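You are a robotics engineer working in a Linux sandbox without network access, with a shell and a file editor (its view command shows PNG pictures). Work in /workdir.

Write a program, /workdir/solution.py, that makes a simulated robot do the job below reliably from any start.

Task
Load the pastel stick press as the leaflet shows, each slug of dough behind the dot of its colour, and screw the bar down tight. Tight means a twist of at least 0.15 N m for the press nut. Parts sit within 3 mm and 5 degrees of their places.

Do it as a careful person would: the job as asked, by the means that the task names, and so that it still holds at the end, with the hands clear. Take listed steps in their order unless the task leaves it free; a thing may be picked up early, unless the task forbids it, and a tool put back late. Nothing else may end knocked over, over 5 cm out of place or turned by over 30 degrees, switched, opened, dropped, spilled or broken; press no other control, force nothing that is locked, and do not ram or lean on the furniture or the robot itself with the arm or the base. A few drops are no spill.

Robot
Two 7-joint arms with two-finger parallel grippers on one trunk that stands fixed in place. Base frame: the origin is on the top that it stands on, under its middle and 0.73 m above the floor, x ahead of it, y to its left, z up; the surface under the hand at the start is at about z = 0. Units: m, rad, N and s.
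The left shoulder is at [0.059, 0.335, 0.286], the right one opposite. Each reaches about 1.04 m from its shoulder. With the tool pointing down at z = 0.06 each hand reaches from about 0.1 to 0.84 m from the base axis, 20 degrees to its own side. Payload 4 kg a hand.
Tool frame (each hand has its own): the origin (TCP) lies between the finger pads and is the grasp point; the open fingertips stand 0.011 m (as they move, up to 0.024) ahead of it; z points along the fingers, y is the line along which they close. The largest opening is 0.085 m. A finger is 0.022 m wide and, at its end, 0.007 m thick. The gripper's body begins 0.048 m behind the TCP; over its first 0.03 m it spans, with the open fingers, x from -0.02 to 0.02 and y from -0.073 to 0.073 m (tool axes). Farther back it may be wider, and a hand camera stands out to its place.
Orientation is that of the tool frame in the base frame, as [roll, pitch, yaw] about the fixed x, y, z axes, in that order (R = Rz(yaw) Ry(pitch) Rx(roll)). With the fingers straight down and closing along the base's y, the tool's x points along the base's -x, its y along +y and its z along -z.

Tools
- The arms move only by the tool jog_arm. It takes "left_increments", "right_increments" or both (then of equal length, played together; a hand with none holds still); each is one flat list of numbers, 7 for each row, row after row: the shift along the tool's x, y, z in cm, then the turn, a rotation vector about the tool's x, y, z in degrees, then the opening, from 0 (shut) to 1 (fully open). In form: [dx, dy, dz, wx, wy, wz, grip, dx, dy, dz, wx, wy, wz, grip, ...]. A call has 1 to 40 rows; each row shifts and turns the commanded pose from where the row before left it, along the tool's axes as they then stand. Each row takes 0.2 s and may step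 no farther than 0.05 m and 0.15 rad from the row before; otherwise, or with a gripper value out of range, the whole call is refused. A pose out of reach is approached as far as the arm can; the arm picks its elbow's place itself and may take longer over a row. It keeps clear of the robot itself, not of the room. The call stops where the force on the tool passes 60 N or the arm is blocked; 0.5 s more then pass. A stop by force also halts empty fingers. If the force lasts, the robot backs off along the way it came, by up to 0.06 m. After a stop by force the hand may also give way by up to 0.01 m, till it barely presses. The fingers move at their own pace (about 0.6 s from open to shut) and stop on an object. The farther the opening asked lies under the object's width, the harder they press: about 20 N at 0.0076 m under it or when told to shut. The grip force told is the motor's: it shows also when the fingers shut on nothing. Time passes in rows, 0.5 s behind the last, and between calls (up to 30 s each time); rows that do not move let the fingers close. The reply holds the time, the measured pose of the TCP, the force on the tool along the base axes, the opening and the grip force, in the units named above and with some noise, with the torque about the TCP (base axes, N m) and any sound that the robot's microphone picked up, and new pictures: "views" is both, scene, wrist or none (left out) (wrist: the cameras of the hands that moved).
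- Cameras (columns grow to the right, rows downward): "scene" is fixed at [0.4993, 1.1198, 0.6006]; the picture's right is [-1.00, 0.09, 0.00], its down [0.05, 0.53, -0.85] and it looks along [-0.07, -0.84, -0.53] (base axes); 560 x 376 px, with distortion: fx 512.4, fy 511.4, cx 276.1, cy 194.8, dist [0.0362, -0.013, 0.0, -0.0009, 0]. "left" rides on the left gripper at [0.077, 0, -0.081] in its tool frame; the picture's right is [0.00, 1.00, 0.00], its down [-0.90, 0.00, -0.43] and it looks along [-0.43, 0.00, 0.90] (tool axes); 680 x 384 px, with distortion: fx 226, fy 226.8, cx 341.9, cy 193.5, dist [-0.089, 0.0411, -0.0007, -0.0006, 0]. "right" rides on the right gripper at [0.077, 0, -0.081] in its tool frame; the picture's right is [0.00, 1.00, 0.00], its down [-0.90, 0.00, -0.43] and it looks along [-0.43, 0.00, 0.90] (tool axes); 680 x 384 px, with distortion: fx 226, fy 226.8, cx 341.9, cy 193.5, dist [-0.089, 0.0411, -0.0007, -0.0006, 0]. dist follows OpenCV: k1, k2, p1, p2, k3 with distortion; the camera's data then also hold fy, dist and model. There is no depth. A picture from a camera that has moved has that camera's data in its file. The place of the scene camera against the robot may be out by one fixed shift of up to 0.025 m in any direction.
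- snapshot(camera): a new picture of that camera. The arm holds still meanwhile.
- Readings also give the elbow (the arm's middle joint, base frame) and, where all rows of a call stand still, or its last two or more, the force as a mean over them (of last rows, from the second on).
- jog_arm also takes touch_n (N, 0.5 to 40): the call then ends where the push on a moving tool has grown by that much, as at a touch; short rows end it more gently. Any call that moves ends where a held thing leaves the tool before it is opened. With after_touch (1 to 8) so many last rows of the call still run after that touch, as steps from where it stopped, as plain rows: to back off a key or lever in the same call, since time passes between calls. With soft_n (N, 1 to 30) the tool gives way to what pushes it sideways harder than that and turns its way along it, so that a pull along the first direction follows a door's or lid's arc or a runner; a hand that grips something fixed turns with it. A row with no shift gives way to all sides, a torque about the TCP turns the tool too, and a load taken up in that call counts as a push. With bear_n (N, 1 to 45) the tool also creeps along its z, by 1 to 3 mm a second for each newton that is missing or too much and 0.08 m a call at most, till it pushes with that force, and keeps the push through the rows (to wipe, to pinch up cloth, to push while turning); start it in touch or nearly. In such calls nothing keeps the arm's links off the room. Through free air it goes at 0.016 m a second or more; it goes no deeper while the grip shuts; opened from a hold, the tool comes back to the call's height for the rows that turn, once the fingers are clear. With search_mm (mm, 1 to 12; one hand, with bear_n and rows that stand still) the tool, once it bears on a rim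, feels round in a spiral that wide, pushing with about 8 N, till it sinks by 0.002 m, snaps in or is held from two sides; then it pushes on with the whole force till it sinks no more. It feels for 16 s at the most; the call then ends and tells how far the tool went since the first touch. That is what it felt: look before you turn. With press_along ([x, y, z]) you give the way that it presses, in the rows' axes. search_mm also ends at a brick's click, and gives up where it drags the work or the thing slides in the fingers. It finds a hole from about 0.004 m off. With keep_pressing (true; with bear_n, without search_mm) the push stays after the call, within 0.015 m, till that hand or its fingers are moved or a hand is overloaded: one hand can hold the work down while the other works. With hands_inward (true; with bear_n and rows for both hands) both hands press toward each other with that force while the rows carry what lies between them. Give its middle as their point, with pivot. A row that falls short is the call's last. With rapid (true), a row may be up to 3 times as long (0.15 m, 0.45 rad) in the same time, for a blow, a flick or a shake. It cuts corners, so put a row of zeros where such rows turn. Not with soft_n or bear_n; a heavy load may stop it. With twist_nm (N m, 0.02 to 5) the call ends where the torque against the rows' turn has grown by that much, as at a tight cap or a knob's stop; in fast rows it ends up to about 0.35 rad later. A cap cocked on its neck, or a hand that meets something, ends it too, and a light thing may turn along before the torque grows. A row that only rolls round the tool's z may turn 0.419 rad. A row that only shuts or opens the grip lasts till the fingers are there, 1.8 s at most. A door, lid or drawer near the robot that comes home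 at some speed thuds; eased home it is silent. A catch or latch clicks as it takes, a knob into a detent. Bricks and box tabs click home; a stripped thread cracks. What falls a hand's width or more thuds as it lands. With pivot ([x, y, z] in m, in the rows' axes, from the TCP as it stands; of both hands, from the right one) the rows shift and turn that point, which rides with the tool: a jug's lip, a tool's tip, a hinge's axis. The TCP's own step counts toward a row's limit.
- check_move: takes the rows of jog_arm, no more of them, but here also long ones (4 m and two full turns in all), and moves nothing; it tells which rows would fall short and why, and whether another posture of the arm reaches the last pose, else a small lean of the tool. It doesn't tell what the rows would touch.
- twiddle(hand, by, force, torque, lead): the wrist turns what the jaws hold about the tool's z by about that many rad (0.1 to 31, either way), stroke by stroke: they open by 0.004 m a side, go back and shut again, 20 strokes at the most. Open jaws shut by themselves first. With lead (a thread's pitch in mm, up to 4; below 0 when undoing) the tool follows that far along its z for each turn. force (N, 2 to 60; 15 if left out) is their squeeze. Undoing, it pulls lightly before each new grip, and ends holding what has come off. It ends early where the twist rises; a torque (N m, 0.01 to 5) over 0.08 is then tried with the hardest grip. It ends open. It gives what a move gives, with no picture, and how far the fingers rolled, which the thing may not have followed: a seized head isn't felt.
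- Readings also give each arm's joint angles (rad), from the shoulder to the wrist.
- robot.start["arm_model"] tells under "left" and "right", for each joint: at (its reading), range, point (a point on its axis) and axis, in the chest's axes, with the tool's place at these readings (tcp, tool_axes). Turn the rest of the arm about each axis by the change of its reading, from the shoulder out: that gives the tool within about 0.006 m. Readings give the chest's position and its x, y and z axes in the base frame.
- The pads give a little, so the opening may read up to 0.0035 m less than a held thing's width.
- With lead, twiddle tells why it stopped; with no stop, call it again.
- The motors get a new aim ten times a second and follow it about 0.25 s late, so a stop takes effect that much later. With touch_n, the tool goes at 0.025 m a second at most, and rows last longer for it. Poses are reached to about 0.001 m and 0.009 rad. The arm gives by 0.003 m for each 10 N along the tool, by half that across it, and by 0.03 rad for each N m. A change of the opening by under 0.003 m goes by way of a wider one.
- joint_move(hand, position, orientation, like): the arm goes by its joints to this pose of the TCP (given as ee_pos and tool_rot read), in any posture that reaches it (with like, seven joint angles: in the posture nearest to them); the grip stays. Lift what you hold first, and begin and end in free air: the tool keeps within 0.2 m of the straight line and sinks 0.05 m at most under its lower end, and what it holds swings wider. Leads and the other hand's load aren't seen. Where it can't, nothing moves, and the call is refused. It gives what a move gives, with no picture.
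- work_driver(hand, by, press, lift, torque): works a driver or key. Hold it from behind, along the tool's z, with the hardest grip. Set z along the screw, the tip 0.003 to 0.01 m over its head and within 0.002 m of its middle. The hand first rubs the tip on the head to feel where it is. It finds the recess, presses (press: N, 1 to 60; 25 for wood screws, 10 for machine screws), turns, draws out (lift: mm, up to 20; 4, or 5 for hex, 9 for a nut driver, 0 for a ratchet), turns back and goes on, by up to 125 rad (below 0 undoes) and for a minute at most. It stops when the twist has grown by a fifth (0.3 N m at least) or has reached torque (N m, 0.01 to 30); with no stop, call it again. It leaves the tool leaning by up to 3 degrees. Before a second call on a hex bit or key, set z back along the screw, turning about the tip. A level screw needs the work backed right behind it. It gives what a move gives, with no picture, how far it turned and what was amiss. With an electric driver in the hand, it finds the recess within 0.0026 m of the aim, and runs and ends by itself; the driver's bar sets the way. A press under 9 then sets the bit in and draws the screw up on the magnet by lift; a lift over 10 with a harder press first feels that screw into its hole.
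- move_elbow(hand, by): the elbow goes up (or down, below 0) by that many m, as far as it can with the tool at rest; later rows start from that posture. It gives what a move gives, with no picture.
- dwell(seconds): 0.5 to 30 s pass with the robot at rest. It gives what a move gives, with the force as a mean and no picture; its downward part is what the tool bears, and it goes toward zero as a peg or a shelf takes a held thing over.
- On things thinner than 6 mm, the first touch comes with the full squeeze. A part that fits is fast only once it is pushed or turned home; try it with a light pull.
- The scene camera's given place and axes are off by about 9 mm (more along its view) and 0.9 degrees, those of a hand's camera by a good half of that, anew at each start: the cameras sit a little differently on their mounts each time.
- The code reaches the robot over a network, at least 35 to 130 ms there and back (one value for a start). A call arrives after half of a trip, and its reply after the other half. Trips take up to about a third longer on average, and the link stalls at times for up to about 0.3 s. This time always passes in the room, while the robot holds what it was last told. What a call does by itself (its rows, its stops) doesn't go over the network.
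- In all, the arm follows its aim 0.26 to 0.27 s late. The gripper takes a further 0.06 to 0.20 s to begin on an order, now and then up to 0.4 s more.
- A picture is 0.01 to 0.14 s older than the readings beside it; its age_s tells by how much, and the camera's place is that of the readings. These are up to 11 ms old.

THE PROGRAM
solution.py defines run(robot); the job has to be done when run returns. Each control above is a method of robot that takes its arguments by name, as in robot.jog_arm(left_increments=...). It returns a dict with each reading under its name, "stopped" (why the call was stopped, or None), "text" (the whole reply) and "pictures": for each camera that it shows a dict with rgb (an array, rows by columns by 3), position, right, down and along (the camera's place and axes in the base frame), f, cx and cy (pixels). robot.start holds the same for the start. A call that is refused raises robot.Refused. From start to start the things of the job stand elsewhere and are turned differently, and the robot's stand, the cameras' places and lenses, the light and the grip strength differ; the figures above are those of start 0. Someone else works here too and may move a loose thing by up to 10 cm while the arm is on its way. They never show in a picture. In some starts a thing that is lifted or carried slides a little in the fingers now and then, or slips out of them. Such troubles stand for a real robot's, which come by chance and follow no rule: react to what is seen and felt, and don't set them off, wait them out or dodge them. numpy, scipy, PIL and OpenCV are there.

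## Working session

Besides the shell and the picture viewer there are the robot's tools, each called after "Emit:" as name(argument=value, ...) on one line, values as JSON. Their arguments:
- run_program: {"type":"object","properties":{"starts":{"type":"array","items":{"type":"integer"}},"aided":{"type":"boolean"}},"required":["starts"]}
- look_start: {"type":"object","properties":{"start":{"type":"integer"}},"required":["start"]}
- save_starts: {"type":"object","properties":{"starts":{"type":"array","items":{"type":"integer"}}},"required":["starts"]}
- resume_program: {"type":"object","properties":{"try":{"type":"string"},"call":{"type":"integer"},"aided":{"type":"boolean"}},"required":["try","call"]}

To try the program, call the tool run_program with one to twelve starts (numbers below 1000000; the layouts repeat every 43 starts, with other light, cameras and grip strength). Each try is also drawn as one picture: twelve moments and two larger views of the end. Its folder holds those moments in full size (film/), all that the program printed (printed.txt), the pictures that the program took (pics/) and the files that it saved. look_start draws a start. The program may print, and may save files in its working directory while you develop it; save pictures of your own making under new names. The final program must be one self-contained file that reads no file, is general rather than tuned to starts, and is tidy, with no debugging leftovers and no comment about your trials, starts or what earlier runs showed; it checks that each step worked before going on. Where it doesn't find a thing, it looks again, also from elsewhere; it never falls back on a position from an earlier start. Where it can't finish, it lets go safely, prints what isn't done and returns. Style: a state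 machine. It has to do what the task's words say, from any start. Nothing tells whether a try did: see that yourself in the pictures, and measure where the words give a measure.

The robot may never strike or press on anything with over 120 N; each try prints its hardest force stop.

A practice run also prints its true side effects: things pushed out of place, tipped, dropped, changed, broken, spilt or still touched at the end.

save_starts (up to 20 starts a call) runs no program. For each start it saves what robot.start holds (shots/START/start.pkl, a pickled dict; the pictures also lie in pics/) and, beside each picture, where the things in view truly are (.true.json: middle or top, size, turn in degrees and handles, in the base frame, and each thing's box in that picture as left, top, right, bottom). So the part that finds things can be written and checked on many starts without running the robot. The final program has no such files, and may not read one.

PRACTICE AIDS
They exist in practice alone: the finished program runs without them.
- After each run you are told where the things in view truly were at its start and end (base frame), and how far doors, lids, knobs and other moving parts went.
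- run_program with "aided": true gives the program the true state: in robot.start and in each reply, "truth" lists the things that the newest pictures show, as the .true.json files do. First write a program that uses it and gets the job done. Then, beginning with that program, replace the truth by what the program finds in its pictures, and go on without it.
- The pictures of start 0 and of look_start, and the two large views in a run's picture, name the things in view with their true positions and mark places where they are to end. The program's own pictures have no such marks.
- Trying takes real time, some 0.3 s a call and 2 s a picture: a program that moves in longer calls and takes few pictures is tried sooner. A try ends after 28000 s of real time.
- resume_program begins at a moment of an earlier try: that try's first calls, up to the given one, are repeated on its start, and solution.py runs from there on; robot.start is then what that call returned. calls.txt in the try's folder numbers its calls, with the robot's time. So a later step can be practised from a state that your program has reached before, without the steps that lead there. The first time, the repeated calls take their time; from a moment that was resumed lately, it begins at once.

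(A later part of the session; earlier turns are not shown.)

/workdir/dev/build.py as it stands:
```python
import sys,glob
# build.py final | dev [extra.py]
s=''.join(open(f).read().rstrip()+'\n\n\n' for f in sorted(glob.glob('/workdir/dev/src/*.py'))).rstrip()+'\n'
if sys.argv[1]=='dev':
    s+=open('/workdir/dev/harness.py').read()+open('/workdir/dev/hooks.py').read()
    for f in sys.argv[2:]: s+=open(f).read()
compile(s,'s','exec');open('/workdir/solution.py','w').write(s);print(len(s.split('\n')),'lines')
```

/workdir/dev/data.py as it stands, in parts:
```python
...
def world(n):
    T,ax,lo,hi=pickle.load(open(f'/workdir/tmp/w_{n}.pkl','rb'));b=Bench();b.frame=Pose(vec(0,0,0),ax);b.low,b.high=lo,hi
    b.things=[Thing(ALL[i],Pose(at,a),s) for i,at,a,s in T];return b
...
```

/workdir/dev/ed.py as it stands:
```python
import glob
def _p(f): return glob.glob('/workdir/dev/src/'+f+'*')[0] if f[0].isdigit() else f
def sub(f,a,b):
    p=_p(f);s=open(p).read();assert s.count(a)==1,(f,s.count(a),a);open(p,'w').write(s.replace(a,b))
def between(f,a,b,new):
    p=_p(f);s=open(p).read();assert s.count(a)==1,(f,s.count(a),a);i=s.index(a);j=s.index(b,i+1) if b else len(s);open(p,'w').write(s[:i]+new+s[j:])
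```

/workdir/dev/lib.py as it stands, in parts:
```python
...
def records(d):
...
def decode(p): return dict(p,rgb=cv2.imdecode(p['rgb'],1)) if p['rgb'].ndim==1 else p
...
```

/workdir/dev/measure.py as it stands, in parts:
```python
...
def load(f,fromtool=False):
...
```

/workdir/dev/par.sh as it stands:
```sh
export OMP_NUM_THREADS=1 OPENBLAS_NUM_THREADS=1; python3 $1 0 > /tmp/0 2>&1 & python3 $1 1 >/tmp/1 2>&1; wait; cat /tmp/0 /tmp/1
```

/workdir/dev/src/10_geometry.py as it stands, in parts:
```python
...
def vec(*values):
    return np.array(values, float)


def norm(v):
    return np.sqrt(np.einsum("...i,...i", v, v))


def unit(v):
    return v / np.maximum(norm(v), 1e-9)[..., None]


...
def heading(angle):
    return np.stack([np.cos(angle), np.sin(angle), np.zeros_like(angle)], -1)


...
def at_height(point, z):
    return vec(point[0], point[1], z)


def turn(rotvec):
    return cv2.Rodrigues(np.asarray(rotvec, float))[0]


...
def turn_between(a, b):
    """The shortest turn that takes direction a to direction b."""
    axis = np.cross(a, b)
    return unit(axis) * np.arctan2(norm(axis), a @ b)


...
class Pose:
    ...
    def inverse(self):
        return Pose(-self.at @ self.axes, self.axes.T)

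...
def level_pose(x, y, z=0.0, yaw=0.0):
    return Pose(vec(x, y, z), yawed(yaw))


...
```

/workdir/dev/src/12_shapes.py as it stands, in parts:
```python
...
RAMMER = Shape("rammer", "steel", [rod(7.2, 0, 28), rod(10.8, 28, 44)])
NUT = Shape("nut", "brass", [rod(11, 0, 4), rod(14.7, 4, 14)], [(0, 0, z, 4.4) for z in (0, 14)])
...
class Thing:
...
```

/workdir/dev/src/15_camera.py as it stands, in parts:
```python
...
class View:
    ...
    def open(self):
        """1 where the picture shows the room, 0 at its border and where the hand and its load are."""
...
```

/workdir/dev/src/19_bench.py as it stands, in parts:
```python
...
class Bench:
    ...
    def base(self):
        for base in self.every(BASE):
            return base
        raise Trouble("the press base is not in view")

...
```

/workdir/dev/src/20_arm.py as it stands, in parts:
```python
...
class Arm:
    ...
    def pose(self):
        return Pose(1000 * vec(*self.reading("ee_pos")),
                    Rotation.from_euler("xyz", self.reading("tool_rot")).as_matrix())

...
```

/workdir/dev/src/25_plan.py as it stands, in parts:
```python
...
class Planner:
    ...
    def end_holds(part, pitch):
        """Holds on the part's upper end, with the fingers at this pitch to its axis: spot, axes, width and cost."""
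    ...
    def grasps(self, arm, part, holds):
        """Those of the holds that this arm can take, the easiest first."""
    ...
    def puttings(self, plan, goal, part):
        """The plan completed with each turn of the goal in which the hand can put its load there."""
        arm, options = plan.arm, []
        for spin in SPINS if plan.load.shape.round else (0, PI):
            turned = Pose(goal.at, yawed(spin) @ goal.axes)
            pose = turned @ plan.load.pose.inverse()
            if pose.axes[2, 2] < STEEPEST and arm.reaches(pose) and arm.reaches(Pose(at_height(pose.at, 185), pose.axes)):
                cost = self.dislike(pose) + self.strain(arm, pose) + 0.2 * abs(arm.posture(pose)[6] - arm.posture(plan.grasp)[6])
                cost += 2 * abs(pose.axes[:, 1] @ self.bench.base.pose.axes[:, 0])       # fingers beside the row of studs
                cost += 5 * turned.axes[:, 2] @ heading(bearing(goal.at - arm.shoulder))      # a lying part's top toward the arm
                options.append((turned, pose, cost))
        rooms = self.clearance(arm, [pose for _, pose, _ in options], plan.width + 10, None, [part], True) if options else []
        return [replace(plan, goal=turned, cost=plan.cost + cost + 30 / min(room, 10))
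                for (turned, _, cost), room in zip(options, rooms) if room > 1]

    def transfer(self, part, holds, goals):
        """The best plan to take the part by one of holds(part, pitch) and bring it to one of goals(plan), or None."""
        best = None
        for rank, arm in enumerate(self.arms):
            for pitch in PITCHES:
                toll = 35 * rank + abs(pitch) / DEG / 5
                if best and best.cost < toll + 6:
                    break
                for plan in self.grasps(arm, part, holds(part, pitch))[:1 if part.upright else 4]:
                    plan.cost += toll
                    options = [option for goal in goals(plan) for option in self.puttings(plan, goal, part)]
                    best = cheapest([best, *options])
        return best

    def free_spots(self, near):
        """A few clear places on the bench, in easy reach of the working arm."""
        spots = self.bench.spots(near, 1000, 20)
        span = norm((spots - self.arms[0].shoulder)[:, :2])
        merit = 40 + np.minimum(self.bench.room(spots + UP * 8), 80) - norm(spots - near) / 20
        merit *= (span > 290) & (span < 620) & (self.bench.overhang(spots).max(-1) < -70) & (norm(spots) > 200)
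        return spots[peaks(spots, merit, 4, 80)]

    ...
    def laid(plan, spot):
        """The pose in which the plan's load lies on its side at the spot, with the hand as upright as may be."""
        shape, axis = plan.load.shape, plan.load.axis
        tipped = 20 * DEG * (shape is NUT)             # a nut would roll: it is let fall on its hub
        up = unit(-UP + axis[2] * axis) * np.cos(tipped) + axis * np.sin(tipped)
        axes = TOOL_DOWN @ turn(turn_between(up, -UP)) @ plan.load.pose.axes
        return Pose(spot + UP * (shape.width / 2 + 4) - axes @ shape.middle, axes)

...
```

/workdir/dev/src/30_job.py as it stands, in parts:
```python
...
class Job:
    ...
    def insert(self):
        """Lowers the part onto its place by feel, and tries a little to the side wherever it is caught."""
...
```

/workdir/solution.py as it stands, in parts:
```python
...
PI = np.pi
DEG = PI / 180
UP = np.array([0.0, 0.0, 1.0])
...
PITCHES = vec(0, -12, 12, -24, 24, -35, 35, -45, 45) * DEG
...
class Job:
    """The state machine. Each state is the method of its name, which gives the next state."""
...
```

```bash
            return State.PREPARE
        if self.holds:
            if self.foot < self.step.mouth + 10:
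                arm.move(arm.aim.shifted(UP * (self.step.mouth + 10 - self.foot)), pace=5.0, ease=5.0, soft_n=2)
            self.plan = self.planner.shelving(self.plan, self.part) or self.plan
            return State.SET_DOWN if self.plan.staged else State.INSERT
        if arm.load:
            arm.load, self.astray = None, True
            arm.set_opening(max(self.plan.opening, arm.gap + 6))
        with suppress(Trouble):
            self.rise(200)
        if self.astray:
            return State.INSPECT
        return State.SURVEY if self.step and not self.bench.loose(self.step.shape) else State.CHOOSE

    def retire(self):
        """Puts down what is held, takes the hand clear and tells what is not done."""
        with suppress(Trouble):
            if self.arm and self.holds and self.recover() is State.SET_DOWN:
                self.set_down()
        with suppress(Trouble):
            if self.arm and self.holds:
                self.arm.move(self.arm.aim.shifted(-UP * self.foot), pace=5.0, touch_n=4)
                self.let_go()
        with suppress(Trouble):
            if self.arm:
                self.rise(330)
        undone = [step.name for step in STEPS if step not in self.bench.seated]
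        undone += ["tightening the nuts"] * bool(undone or self.turns)
        print("Not done: " + ", ".join(undone) if undone else "The press is loaded and both nuts are tight.")
        return State.DONE


def run(robot):
    Job(robot).run()
E
python3 - <<'E'
exec(open('dev/ed.py').read())
sub('30','THREAD = 1.25 ','TURNS = [(STEPS[-1], SNUG), (STEPS[-2], TIGHT), (STEPS[-1], TIGHT), (STEPS[-2], TIGHT)]\nTHREAD = 1.25 ')
sub('30',"        self.turns = []                # the nuts","        self.turns = list(TURNS)       # the nuts")
sub('16','LENS_PLAY = vec','HELD_PLAY = vec(1.5, 0.3, 3, 0.01, 0.06, 0.01)\nLENS_PLAY = vec')
sub('25','    staged: bool = False\n','    staged: bool = False               # whether the goal is on the bench\n    doubted: bool = False              # whether the part has been measured twice\n')
sub('19','    def has_room_for','''    def discard(self, thing):
        self.things.remove(thing)
        self.phantoms.append(thing.middle)

    def has_room_for''')
sub('19','                self.things.append(base)\n','                self.things = [base]\n')
sub('20','    def view(self):','''    def twiddle(self, angle, torque, lead):
        """Turns what is between the fingers. Gives how far, and whether the twist has risen to the torque."""
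        reply = self.link.call("twiddle", hand=self.name, by=angle, force=15, torque=torque, lead=lead)
        self.aim = self.pose
        return abs(reply.get("fingers rolled", 0)), "rose to the torque" in (reply["stopped"] or "")

    def view(self):''')
between('20','        try:\n            self.link.call("joint_move"','\n\nclass Link','''        with suppress(Trouble):
            self.link.call("joint_move", hand=self.name, position=list(self.aim.at / 1000), like=list(self.posture(self.aim)),
                           orientation=list(Rotation.from_matrix(self.aim.axes).as_euler("xyz")))
            self.aim = self.pose
''')
sub('20','''        reply = getattr(self.robot, control)(**arguments)
''','''        try:
            reply = getattr(self.robot, control)(**arguments)
        except self.robot.Refused as refusal:
            raise Trouble(f"{control} was refused: {refusal}") from refusal
''')
sub('20','self.link.robot.check_move(**','self.link.call("check_move", **')
sub('20','reply["pictures"]\n        return reply','reply.get("pictures", {})\n        return reply')
H='dev/hooks.py'
between(H,"_before(Bench,'has_moved'","def run(robot)","""_before(Bench,'shows',lambda s,t,v:_snap('moved',v,t))
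_before(Bench,'check_seat',lambda s,st,v,h=None:_snap('sits',v,Thing(st.shape,s.base.pose@level_pose(st.x,0,h or st.seat))))
_before(Bench,'take_stock',lambda s,v,*a:_snap('stock',v))
_before(Bench,'changes',lambda s,v,e:_snap('changes',v+e))
_before(Bench,'examine',lambda s,sh,v,c,size,t:size==60 and _snap('examine',v,Thing(sh,Pose(c-sh.middle,np.eye(3)))))
_after(Bench,'examine',lambda s,r,sh,v,c,size,t:size==60 and P('   examine',c,len(v),[(x.middle,x.axis,round(x.score,2),_true(x)) for x in r[:1]]))
_after(Bench,'shows',lambda s,r,t,v:r or P('   DOUBT',round(outline_match(t,v,s.things),2),_true(t)))
_after(Bench,'check_seat',lambda s,r,st,v,h=None:P('   seat',st.name,len(v),r and round(s.seated[st].score,2)))
_after(Arm,'twiddle',lambda s,r,*a:P('   twiddle',a,r,s.pose.at,s.reading('joint angles')))
""")
sub(H,"t in b.seats for","t in b.seated.values() for")
sub('dev/data.py',"b.seats={t:b.base.pose.inverse()@t.pose for t,x in zip(b.things,o.seated) if x}","b.seated={i:t for i,(t,x) in enumerate(zip(b.things,o.seated)) if x}")
E
cat > tmp/drop.py <<'E'
# forced drops (dev only). _DROP: chance per step name prefix
_DROP={'tub':.6,'red':.3,'yel':.3,'gre':.3,'blu':.3,'pur':.3,'ram':.3,'nut':.5}
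_CHEAT=True;_LIMIT=1500
_trav=Job.travel;_done=set()
def _travel(s,goal,look=False):
    a=s.arm;R=_G['rec'];rng=_G.setdefault('rng',np.random.default_rng(int(R.start['pictures']['scene']['rgb'].sum())))
    if a.load and s.step not in _done:
        _done.add(s.step)
        if rng.random()<_DROP.get(s.step.name[:3],0) and _time.time()-R.t0<_LIMIT:
            rows=paced(a.aim,s.planner.route(a,goal),ease=2.0);k=int(rng.integers(1,max(2,len(rows)-4)))
            rr=a.rows(rows[:k+4])[:40]
            for _,row in rr[k:]: row[6]=min(1,(s.plan.width+8)/FULL_GAP)
            s.link.call('jog_arm',views='none',**a.increments(rr));a.aim=a.pose;a.set_opening(a.opening)
            P('   FORCED DROP',s.step.name,k,len(rows),a.pose.at);s.check_hold()
    return _trav(s,goal,look)
Job.travel=_travel
_chg=Bench.changes
def _changes(s,v,e):
    r=_chg(s,v,e);j=_G['job']
    if not e or not j.step: return r
    T={}
    for x in v: T.update({tuple(t['centre']):t for t in x.truth or [] if j.step.shape.name.split()[-1] in t['name']})
    new=[1000*vec(*c) for c in T if all(norm(t.middle-1000*vec(*c))>8 for t in s.things if t.score>=CLEARLY or t in s.seated.values())]
    P('   changes',r,'unexplained truth',new)
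    return new if _CHEAT else r
Bench.changes=_changes
_after(Arm,'view',lambda s,r:setattr(r,'truth',_G['rec'].truth))
_after(View,'renewed',lambda s,r:setattr(r,'truth',s.truth))
_ch=Job.choose
Job.choose=lambda s:State.RETIRE if _time.time()-_G['rec'].t0>_LIMIT+900 else _ch(s)
MOST_TRIES=7
E
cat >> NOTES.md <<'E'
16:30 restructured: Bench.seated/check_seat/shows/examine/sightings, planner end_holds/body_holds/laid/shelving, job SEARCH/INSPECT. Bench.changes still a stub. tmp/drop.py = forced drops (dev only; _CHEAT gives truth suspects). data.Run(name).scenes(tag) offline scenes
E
cat > tmp/t.py <<'E'
import sys;sys.path.insert(0,'dev')
from data import *
# planner test: random toppled parts, follow the staging chain
rng=np.random.default_rng(int(sys.argv[1]));C=Counter();t0=time.time()
class L: pass
for n in SETS[int(sys.argv[1])::2]:
    st=next(records(n))[2];st['pictures']={c:decode(p) for c,p in st['pictures'].items()};R=L();R.start=st;job=Job(R);b=world(n);job.bench=job.planner.bench=b;pl=job.planner
    job.arms.sort(key=lambda a:norm(a.shoulder-b.base.middle));job.arms[1].aim=job.arms[1].home
    for sh,step in ((TUBE,STEPS[2]),(SLUGS[0],STEPS[6]),(RAMMER,STEPS[12]),(NUT,STEPS[-1]))*2:
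        m,a=b.resting_places(sh,b.base.middle,400,sh is not NUT);i=rng.integers(len(m))
        p=Thing(sh,Pose(m[i]-a[i]*sh.height/2,turn(turn_between(UP,a[i]+1e-6))))
        if min(t.distance(p.pose.outer(np.outer(np.linspace(3,sh.height-3,7),UP))).min() for t in b.things)<min(sh.radius(1),6)-.5: continue
        b.things.append(p);o=''
        for k in range(5):
            plan=pl.plan(p,step)
            if not plan: o+='X';print(n,sh.name,o,p.middle,p.axis,sorted((round(float(t.distance(p.middle))),t.shape.name) for t in b.besides(p))[:3]);break
            o+=('I' if not plan.staged else 'S' if plan.goal.axes[2,2]>.9 else 'L')+"'"*(plan.arm is not job.arms[0])
            if not plan.staged: break
            p.pose=plan.goal.shifted(-3*UP) if sh is not NUT else level_pose(*plan.goal.at[:2])
        b.things.remove(p);C[sh.name,o]+=1
print(sorted(C.items()),time.time()-t0)
E
sh dev/par.sh tmp/t.py
```

```text
013_start11 nut X [141.82 432.66   7.  ] [ 0.  0. -1.] [(22, 'rammer'), (87, 'press base'), (122, 'rammer')]
013_start16 nut X [516.04 -87.78   7.  ] [ 0.  0. -1.] [(44, 'press base'), (76, 'rammer'), (227, 'tube')]
017_start61 nut X [625.26 344.5    7.  ] [ 0.  0. -1.] [(16, 'leaflet'), (24, 'bar'), (89, 'guide plate')]
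017_start25 nut X [213.25 265.95   7.  ] [ 0.  0. -1.] [(23, 'nut'), (43, 'rammer'), (51, 'press base')]
017_start24 nut X [293.43 622.18   7.  ] [ 0.  0. -1.] [(57, 'press base'), (94, 'guide plate'), (197, 'rammer')]
017_start78 nut X [319.5  430.56   7.  ] [ 0.  0. -1.] [(7, 'press base'), (92, 'rammer'), (110, 'rammer')]
[(('nut', 'I'), 7), (('nut', 'X'), 6), (('rammer', 'I'), 1), (('rammer', 'LLLLL'), 1), (('rammer', 'LLLLS'), 1), (('rammer', 'LLLSI'), 3), (('rammer', 'LLSI'), 1), (('rammer', 'LSI'), 3), (('rammer', 'SI'), 6), (('red slug', 'LSI'), 3), (('red slug', 'SI'), 9), (('tube', 'I'), 3), (('tube', 'SI'), 12)] 53.52525591850281
013_start3 red slug X [ 400.5  -412.15    7.1 ] [0.31 0.95 0.  ] [(16, 'guide plate'), (20, 'rack'), (35, 'press base')]
013_start3 nut X [ 616.5  -288.15    7.  ] [ 0.  0. -1.] [(58, 'rammer'), (61, 'rammer'), (67, 'rammer')]
013_start3 nut X [ 480.5  -288.15    7.  ] [ 0.  0. -1.] [(31, 'nut'), (49, 'press base'), (64, 'rammer')]
013_start13 nut X [667.61 566.41   7.  ] [0. 0. 1.] [(8, 'rack'), (26, 'purple slug'), (33, 'red slug')]
013_start36 nut X [ 747.9  -528.58    7.  ] [ 0.  0. -1.] [(56, 'rack'), (65, 'blue slug'), (72, 'tube')]
017_start50 nut X [670.92 547.62   7.  ] [ 0.  0. -1.] [(14, 'rack'), (16, 'guide plate'), (62, 'press base')]
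017_start82 nut X [ 337.53 -204.29    7.  ] [ 0.  0. -1.] [(26, 'rammer'), (79, 'rack'), (102, 'press base')]
017_start48 red slug X [ 823.11 -412.4     7.1 ] [-0.95  0.31  0.  ] [(24, 'press base'), (81, 'tube'), (189, 'rack')]
017_start48 nut X [ 761.11 -456.4     7.  ] [ 0.  0. -1.] [(19, 'press base'), (27, 'tube'), (116, 'rack')]
017_start75 nut X [355.38 614.01   7.  ] [ 0.  0. -1.] [(125, 'rammer'), (130, 'tube'), (163, 'tube')]
017_start43 red slug X [492.39 519.65   7.1 ] [0. 1. 0.] [(21, 'rack'), (27, 'press base'), (34, 'yellow slug')]
017_start43 nut X [622.39 507.65   7.  ] [ 0.  0. -1.] [(21, 'rack'), (24, 'rack'), (36, 'purple slug')]
[(('nut', 'I'), 8), (('nut', 'X'), 9), (('rammer', 'LLLLS'), 1), (('rammer', 'LLLSI'), 2), (('rammer', 'LSI'), 5), (('rammer', 'SI'), 8), (('red slug', 'LSI'), 4), (('red slug', 'SI'), 7), (('red slug', 'X'), 3), (('tube', 'I'), 1), (('tube', 'LSI'), 3), (('tube', 'SI'), 10)] 55.786245346069336
```

```bash
cd /workdir && cat >> dev/data.py <<'E'
def job_of(n):
    class L: pass
    st=next(records(n))[2];st['pictures']={c:decode(p) for c,p in st['pictures'].items()};R=L();R.start=st;job=Job(R);b=world(n);job.bench=job.planner.bench=b
    job.arms.sort(key=lambda a:norm(a.shoulder-b.base.middle));job.arms[1].aim=job.arms[1].home;return job
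E
cp tmp/t.py tmp/p3.py; cat > tmp/t.py <<'E'
import sys;sys.path.insert(0,'dev')
from data import *
job=job_of('017_start75');pl=job.planner;b=job.bench;arm=job.arms[0]
p=Thing(NUT,Pose(vec(355,614,14),turn(vec(PI,0,0))));b.things.append(p)
for pitch in PITCHES[-4:]:
    g=pl.grasps(arm,p,pl.end_holds(p,pitch));print(pitch/DEG,len(g),len(list(pl.end_holds(p,pitch))))
    for plan in g[:1]:
        for s in pl.free_spots(p.middle): go=pl.laid(plan,s);print(go.axes[:,2],(go@plan.load.pose.inverse()).axes[:,2],len(pl.puttings(plan,go,p)))
b.things.remove(p)
for a in np.arange(0,360,45):
    ax=heading(a*DEG);p=Thing(RAMMER,Pose(vec(355,614,11)-22*ax,turn(turn_between(UP,ax))));b.things.append(p)
    t=pl.transfer(p,pl.end_holds,lambda _:[level_pose(*s[:2],3) for s in pl.free_spots(p.middle)])
    print(a,[len(pl.grasps(arm,p,pl.end_holds(p,pitch))) for pitch in PITCHES],t and (t.cost,t.arm.name));b.things.remove(p)
E
python3 tmp/t.py
```

```text
-45.0 6 24
[0.94 0.   0.34] [ 0.91  0.   -0.42] 0
[0.94 0.   0.34] [ 0.91  0.   -0.42] 0
[0.94 0.   0.34] [ 0.91  0.   -0.42] 0
[0.94 0.   0.34] [ 0.91  0.   -0.42] 0
45.0 21 24
[-0.94 -0.    0.34] [-0.91 -0.   -0.42] 0
[-0.94 -0.    0.34] [-0.91 -0.   -0.42] 0
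[-0.94 -0.    0.34] [-0.91 -0.   -0.42] 0
[-0.94 -0.    0.34] [-0.91 -0.   -0.42] 0
-56.0 3 24
[0.94 0.   0.34] [ 0.81  0.   -0.59] 0
[0.94 0.   0.34] [ 0.81  0.   -0.59] 0
[0.94 0.   0.34] [ 0.81  0.   -0.59] 0
[0.94 0.   0.34] [ 0.81  0.   -0.59] 0
56.0 0 24
0 [0, 0, 0, 0, 0, 0, 0, 3, 0, 6, 6] (np.float64(22.868380333161387), 'left')
45 [0, 0, 0, 0, 0, 0, 0, 3, 0, 9, 0] (np.float64(18.75017751059343), 'left')
90 [0, 0, 0, 0, 0, 0, 0, 3, 3, 9, 6] (np.float64(18.947519315247394), 'left')
135 [0, 0, 0, 0, 0, 0, 0, 0, 0, 0, 0] None
180 [0, 0, 0, 0, 0, 0, 0, 0, 0, 3, 3] (np.float64(30.745633451159975), 'left')
225 [0, 0, 0, 0, 0, 0, 0, 0, 0, 0, 0] None
270 [0, 0, 0, 0, 0, 0, 0, 0, 0, 3, 3] (np.float64(25.35822679749724), 'left')
315 [0, 0, 0, 0, 0, 0, 3, 3, 3, 9, 6] (np.float64(20.406217171272342), 'left')
```

```bash
cd /workdir && python3 - <<'E'
exec(open('dev/ed.py').read())
between('25',"                cost += 5 * turned.axes","                options.append((turned","""                if turned.axes[2, 2] < 0.2:
                    cost += self.regrasp_cost(turned)
""")
sub('25',"    def transfer(",'''    def regrasp_cost(self, pose):
        """How awkward it would be for the working arm to come at the top end of a part that lies so."""
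        out, axis = at_height(pose.at - self.arms[0].shoulder, 0), pose.axes[:, 2]
        return 15 * norm(np.cross(unit(out), axis)) + max(abs(norm(out + 230 * axis) - 520) - 120, 0) / 5

    def transfer(''')
sub('25',"Pose(spot + UP * (shape.width / 2 + 4) - axes","Pose(spot + UP * (shape.width / 2 + 4 + 25 * tipped) - axes")
E
sh dev/par.sh tmp/p3.py | cut -c1-400; python3 dev/build.py dev tmp/drop.py
```

```text
013_start11 nut X [141.82 432.66   7.  ] [ 0.  0. -1.] [(22, 'rammer'), (87, 'press base'), (122, 'rammer')]
017_start61 nut X [625.26 344.5    7.  ] [ 0.  0. -1.] [(16, 'leaflet'), (24, 'bar'), (89, 'guide plate')]
017_start25 nut X [213.25 265.95   7.  ] [ 0.  0. -1.] [(23, 'nut'), (43, 'rammer'), (51, 'press base')]
017_start24 nut X [293.43 622.18   7.  ] [ 0.  0. -1.] [(57, 'press base'), (94, 'guide plate'), (197, 'rammer')]
017_start78 nut X [319.5  430.56   7.  ] [ 0.  0. -1.] [(7, 'press base'), (92, 'rammer'), (110, 'rammer')]
[(('nut', 'I'), 7), (('nut', 'LI'), 1), (('nut', 'X'), 5), (('rammer', 'I'), 1), (('rammer', 'LLLSI'), 1), (('rammer', 'LLSI'), 1), (('rammer', 'LSI'), 7), (('rammer', 'SI'), 6), (('red slug', 'LLSI'), 1), (('red slug', 'LSI'), 2), (('red slug', 'SI'), 9), (('tube', 'I'), 3), (('tube', 'SI'), 12)] 57.66922330856323
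013_start3 red slug X [ 400.5  -412.15    7.1 ] [0.31 0.95 0.  ] [(16, 'guide plate'), (20, 'rack'), (35, 'press base')]
013_start13 nut X [667.61 566.41   7.  ] [0. 0. 1.] [(8, 'rack'), (26, 'purple slug'), (33, 'red slug')]
013_start36 nut X [ 747.9  -528.58    7.  ] [ 0.  0. -1.] [(56, 'rack'), (65, 'blue slug'), (72, 'tube')]
017_start48 red slug X [ 823.11 -412.4     7.1 ] [-0.95  0.31  0.  ] [(24, 'press base'), (81, 'tube'), (189, 'rack')]
017_start48 nut X [ 761.11 -456.4     7.  ] [ 0.  0. -1.] [(19, 'press base'), (27, 'tube'), (116, 'rack')]
017_start43 red slug X [492.39 519.65   7.1 ] [0. 1. 0.] [(21, 'rack'), (27, 'press base'), (34, 'yellow slug')]
017_start43 nut X [622.39 507.65   7.  ] [ 0.  0. -1.] [(21, 'rack'), (24, 'rack'), (36, 'purple slug')]
[(('nut', 'I'), 8), (('nut', "L'I"), 1), (('nut', 'LI'), 4), (('nut', 'X'), 4), (('rammer', 'LSI'), 8), (('rammer', 'SI'), 8), (('red slug', 'LLLSI'), 1), (('red slug', 'LSI'), 3), (('red slug', 'SI'), 7), (('red slug', 'X'), 3), (('tube', 'I'), 1), (('tube', 'LSI'), 3), (('tube', 'SI'), 10)] 63.135889768600464
1975 lines
```

```bash
cd /workdir; ls; wc -l dev/src/*
```

```text
dev
pics
runs
shots
solution.py
start0
tmp
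   25 dev/src/00_head.py
  113 dev/src/10_geometry.py
  159 dev/src/12_shapes.py
   22 dev/src/13_steps.py
  124 dev/src/15_camera.py
   87 dev/src/16_fit.py
   41 dev/src/17_chart.py
  135 dev/src/18_find.py
  229 dev/src/19_bench.py
  196 dev/src/20_arm.py
  294 dev/src/25_plan.py
  425 dev/src/30_job.py
 1850 total
```

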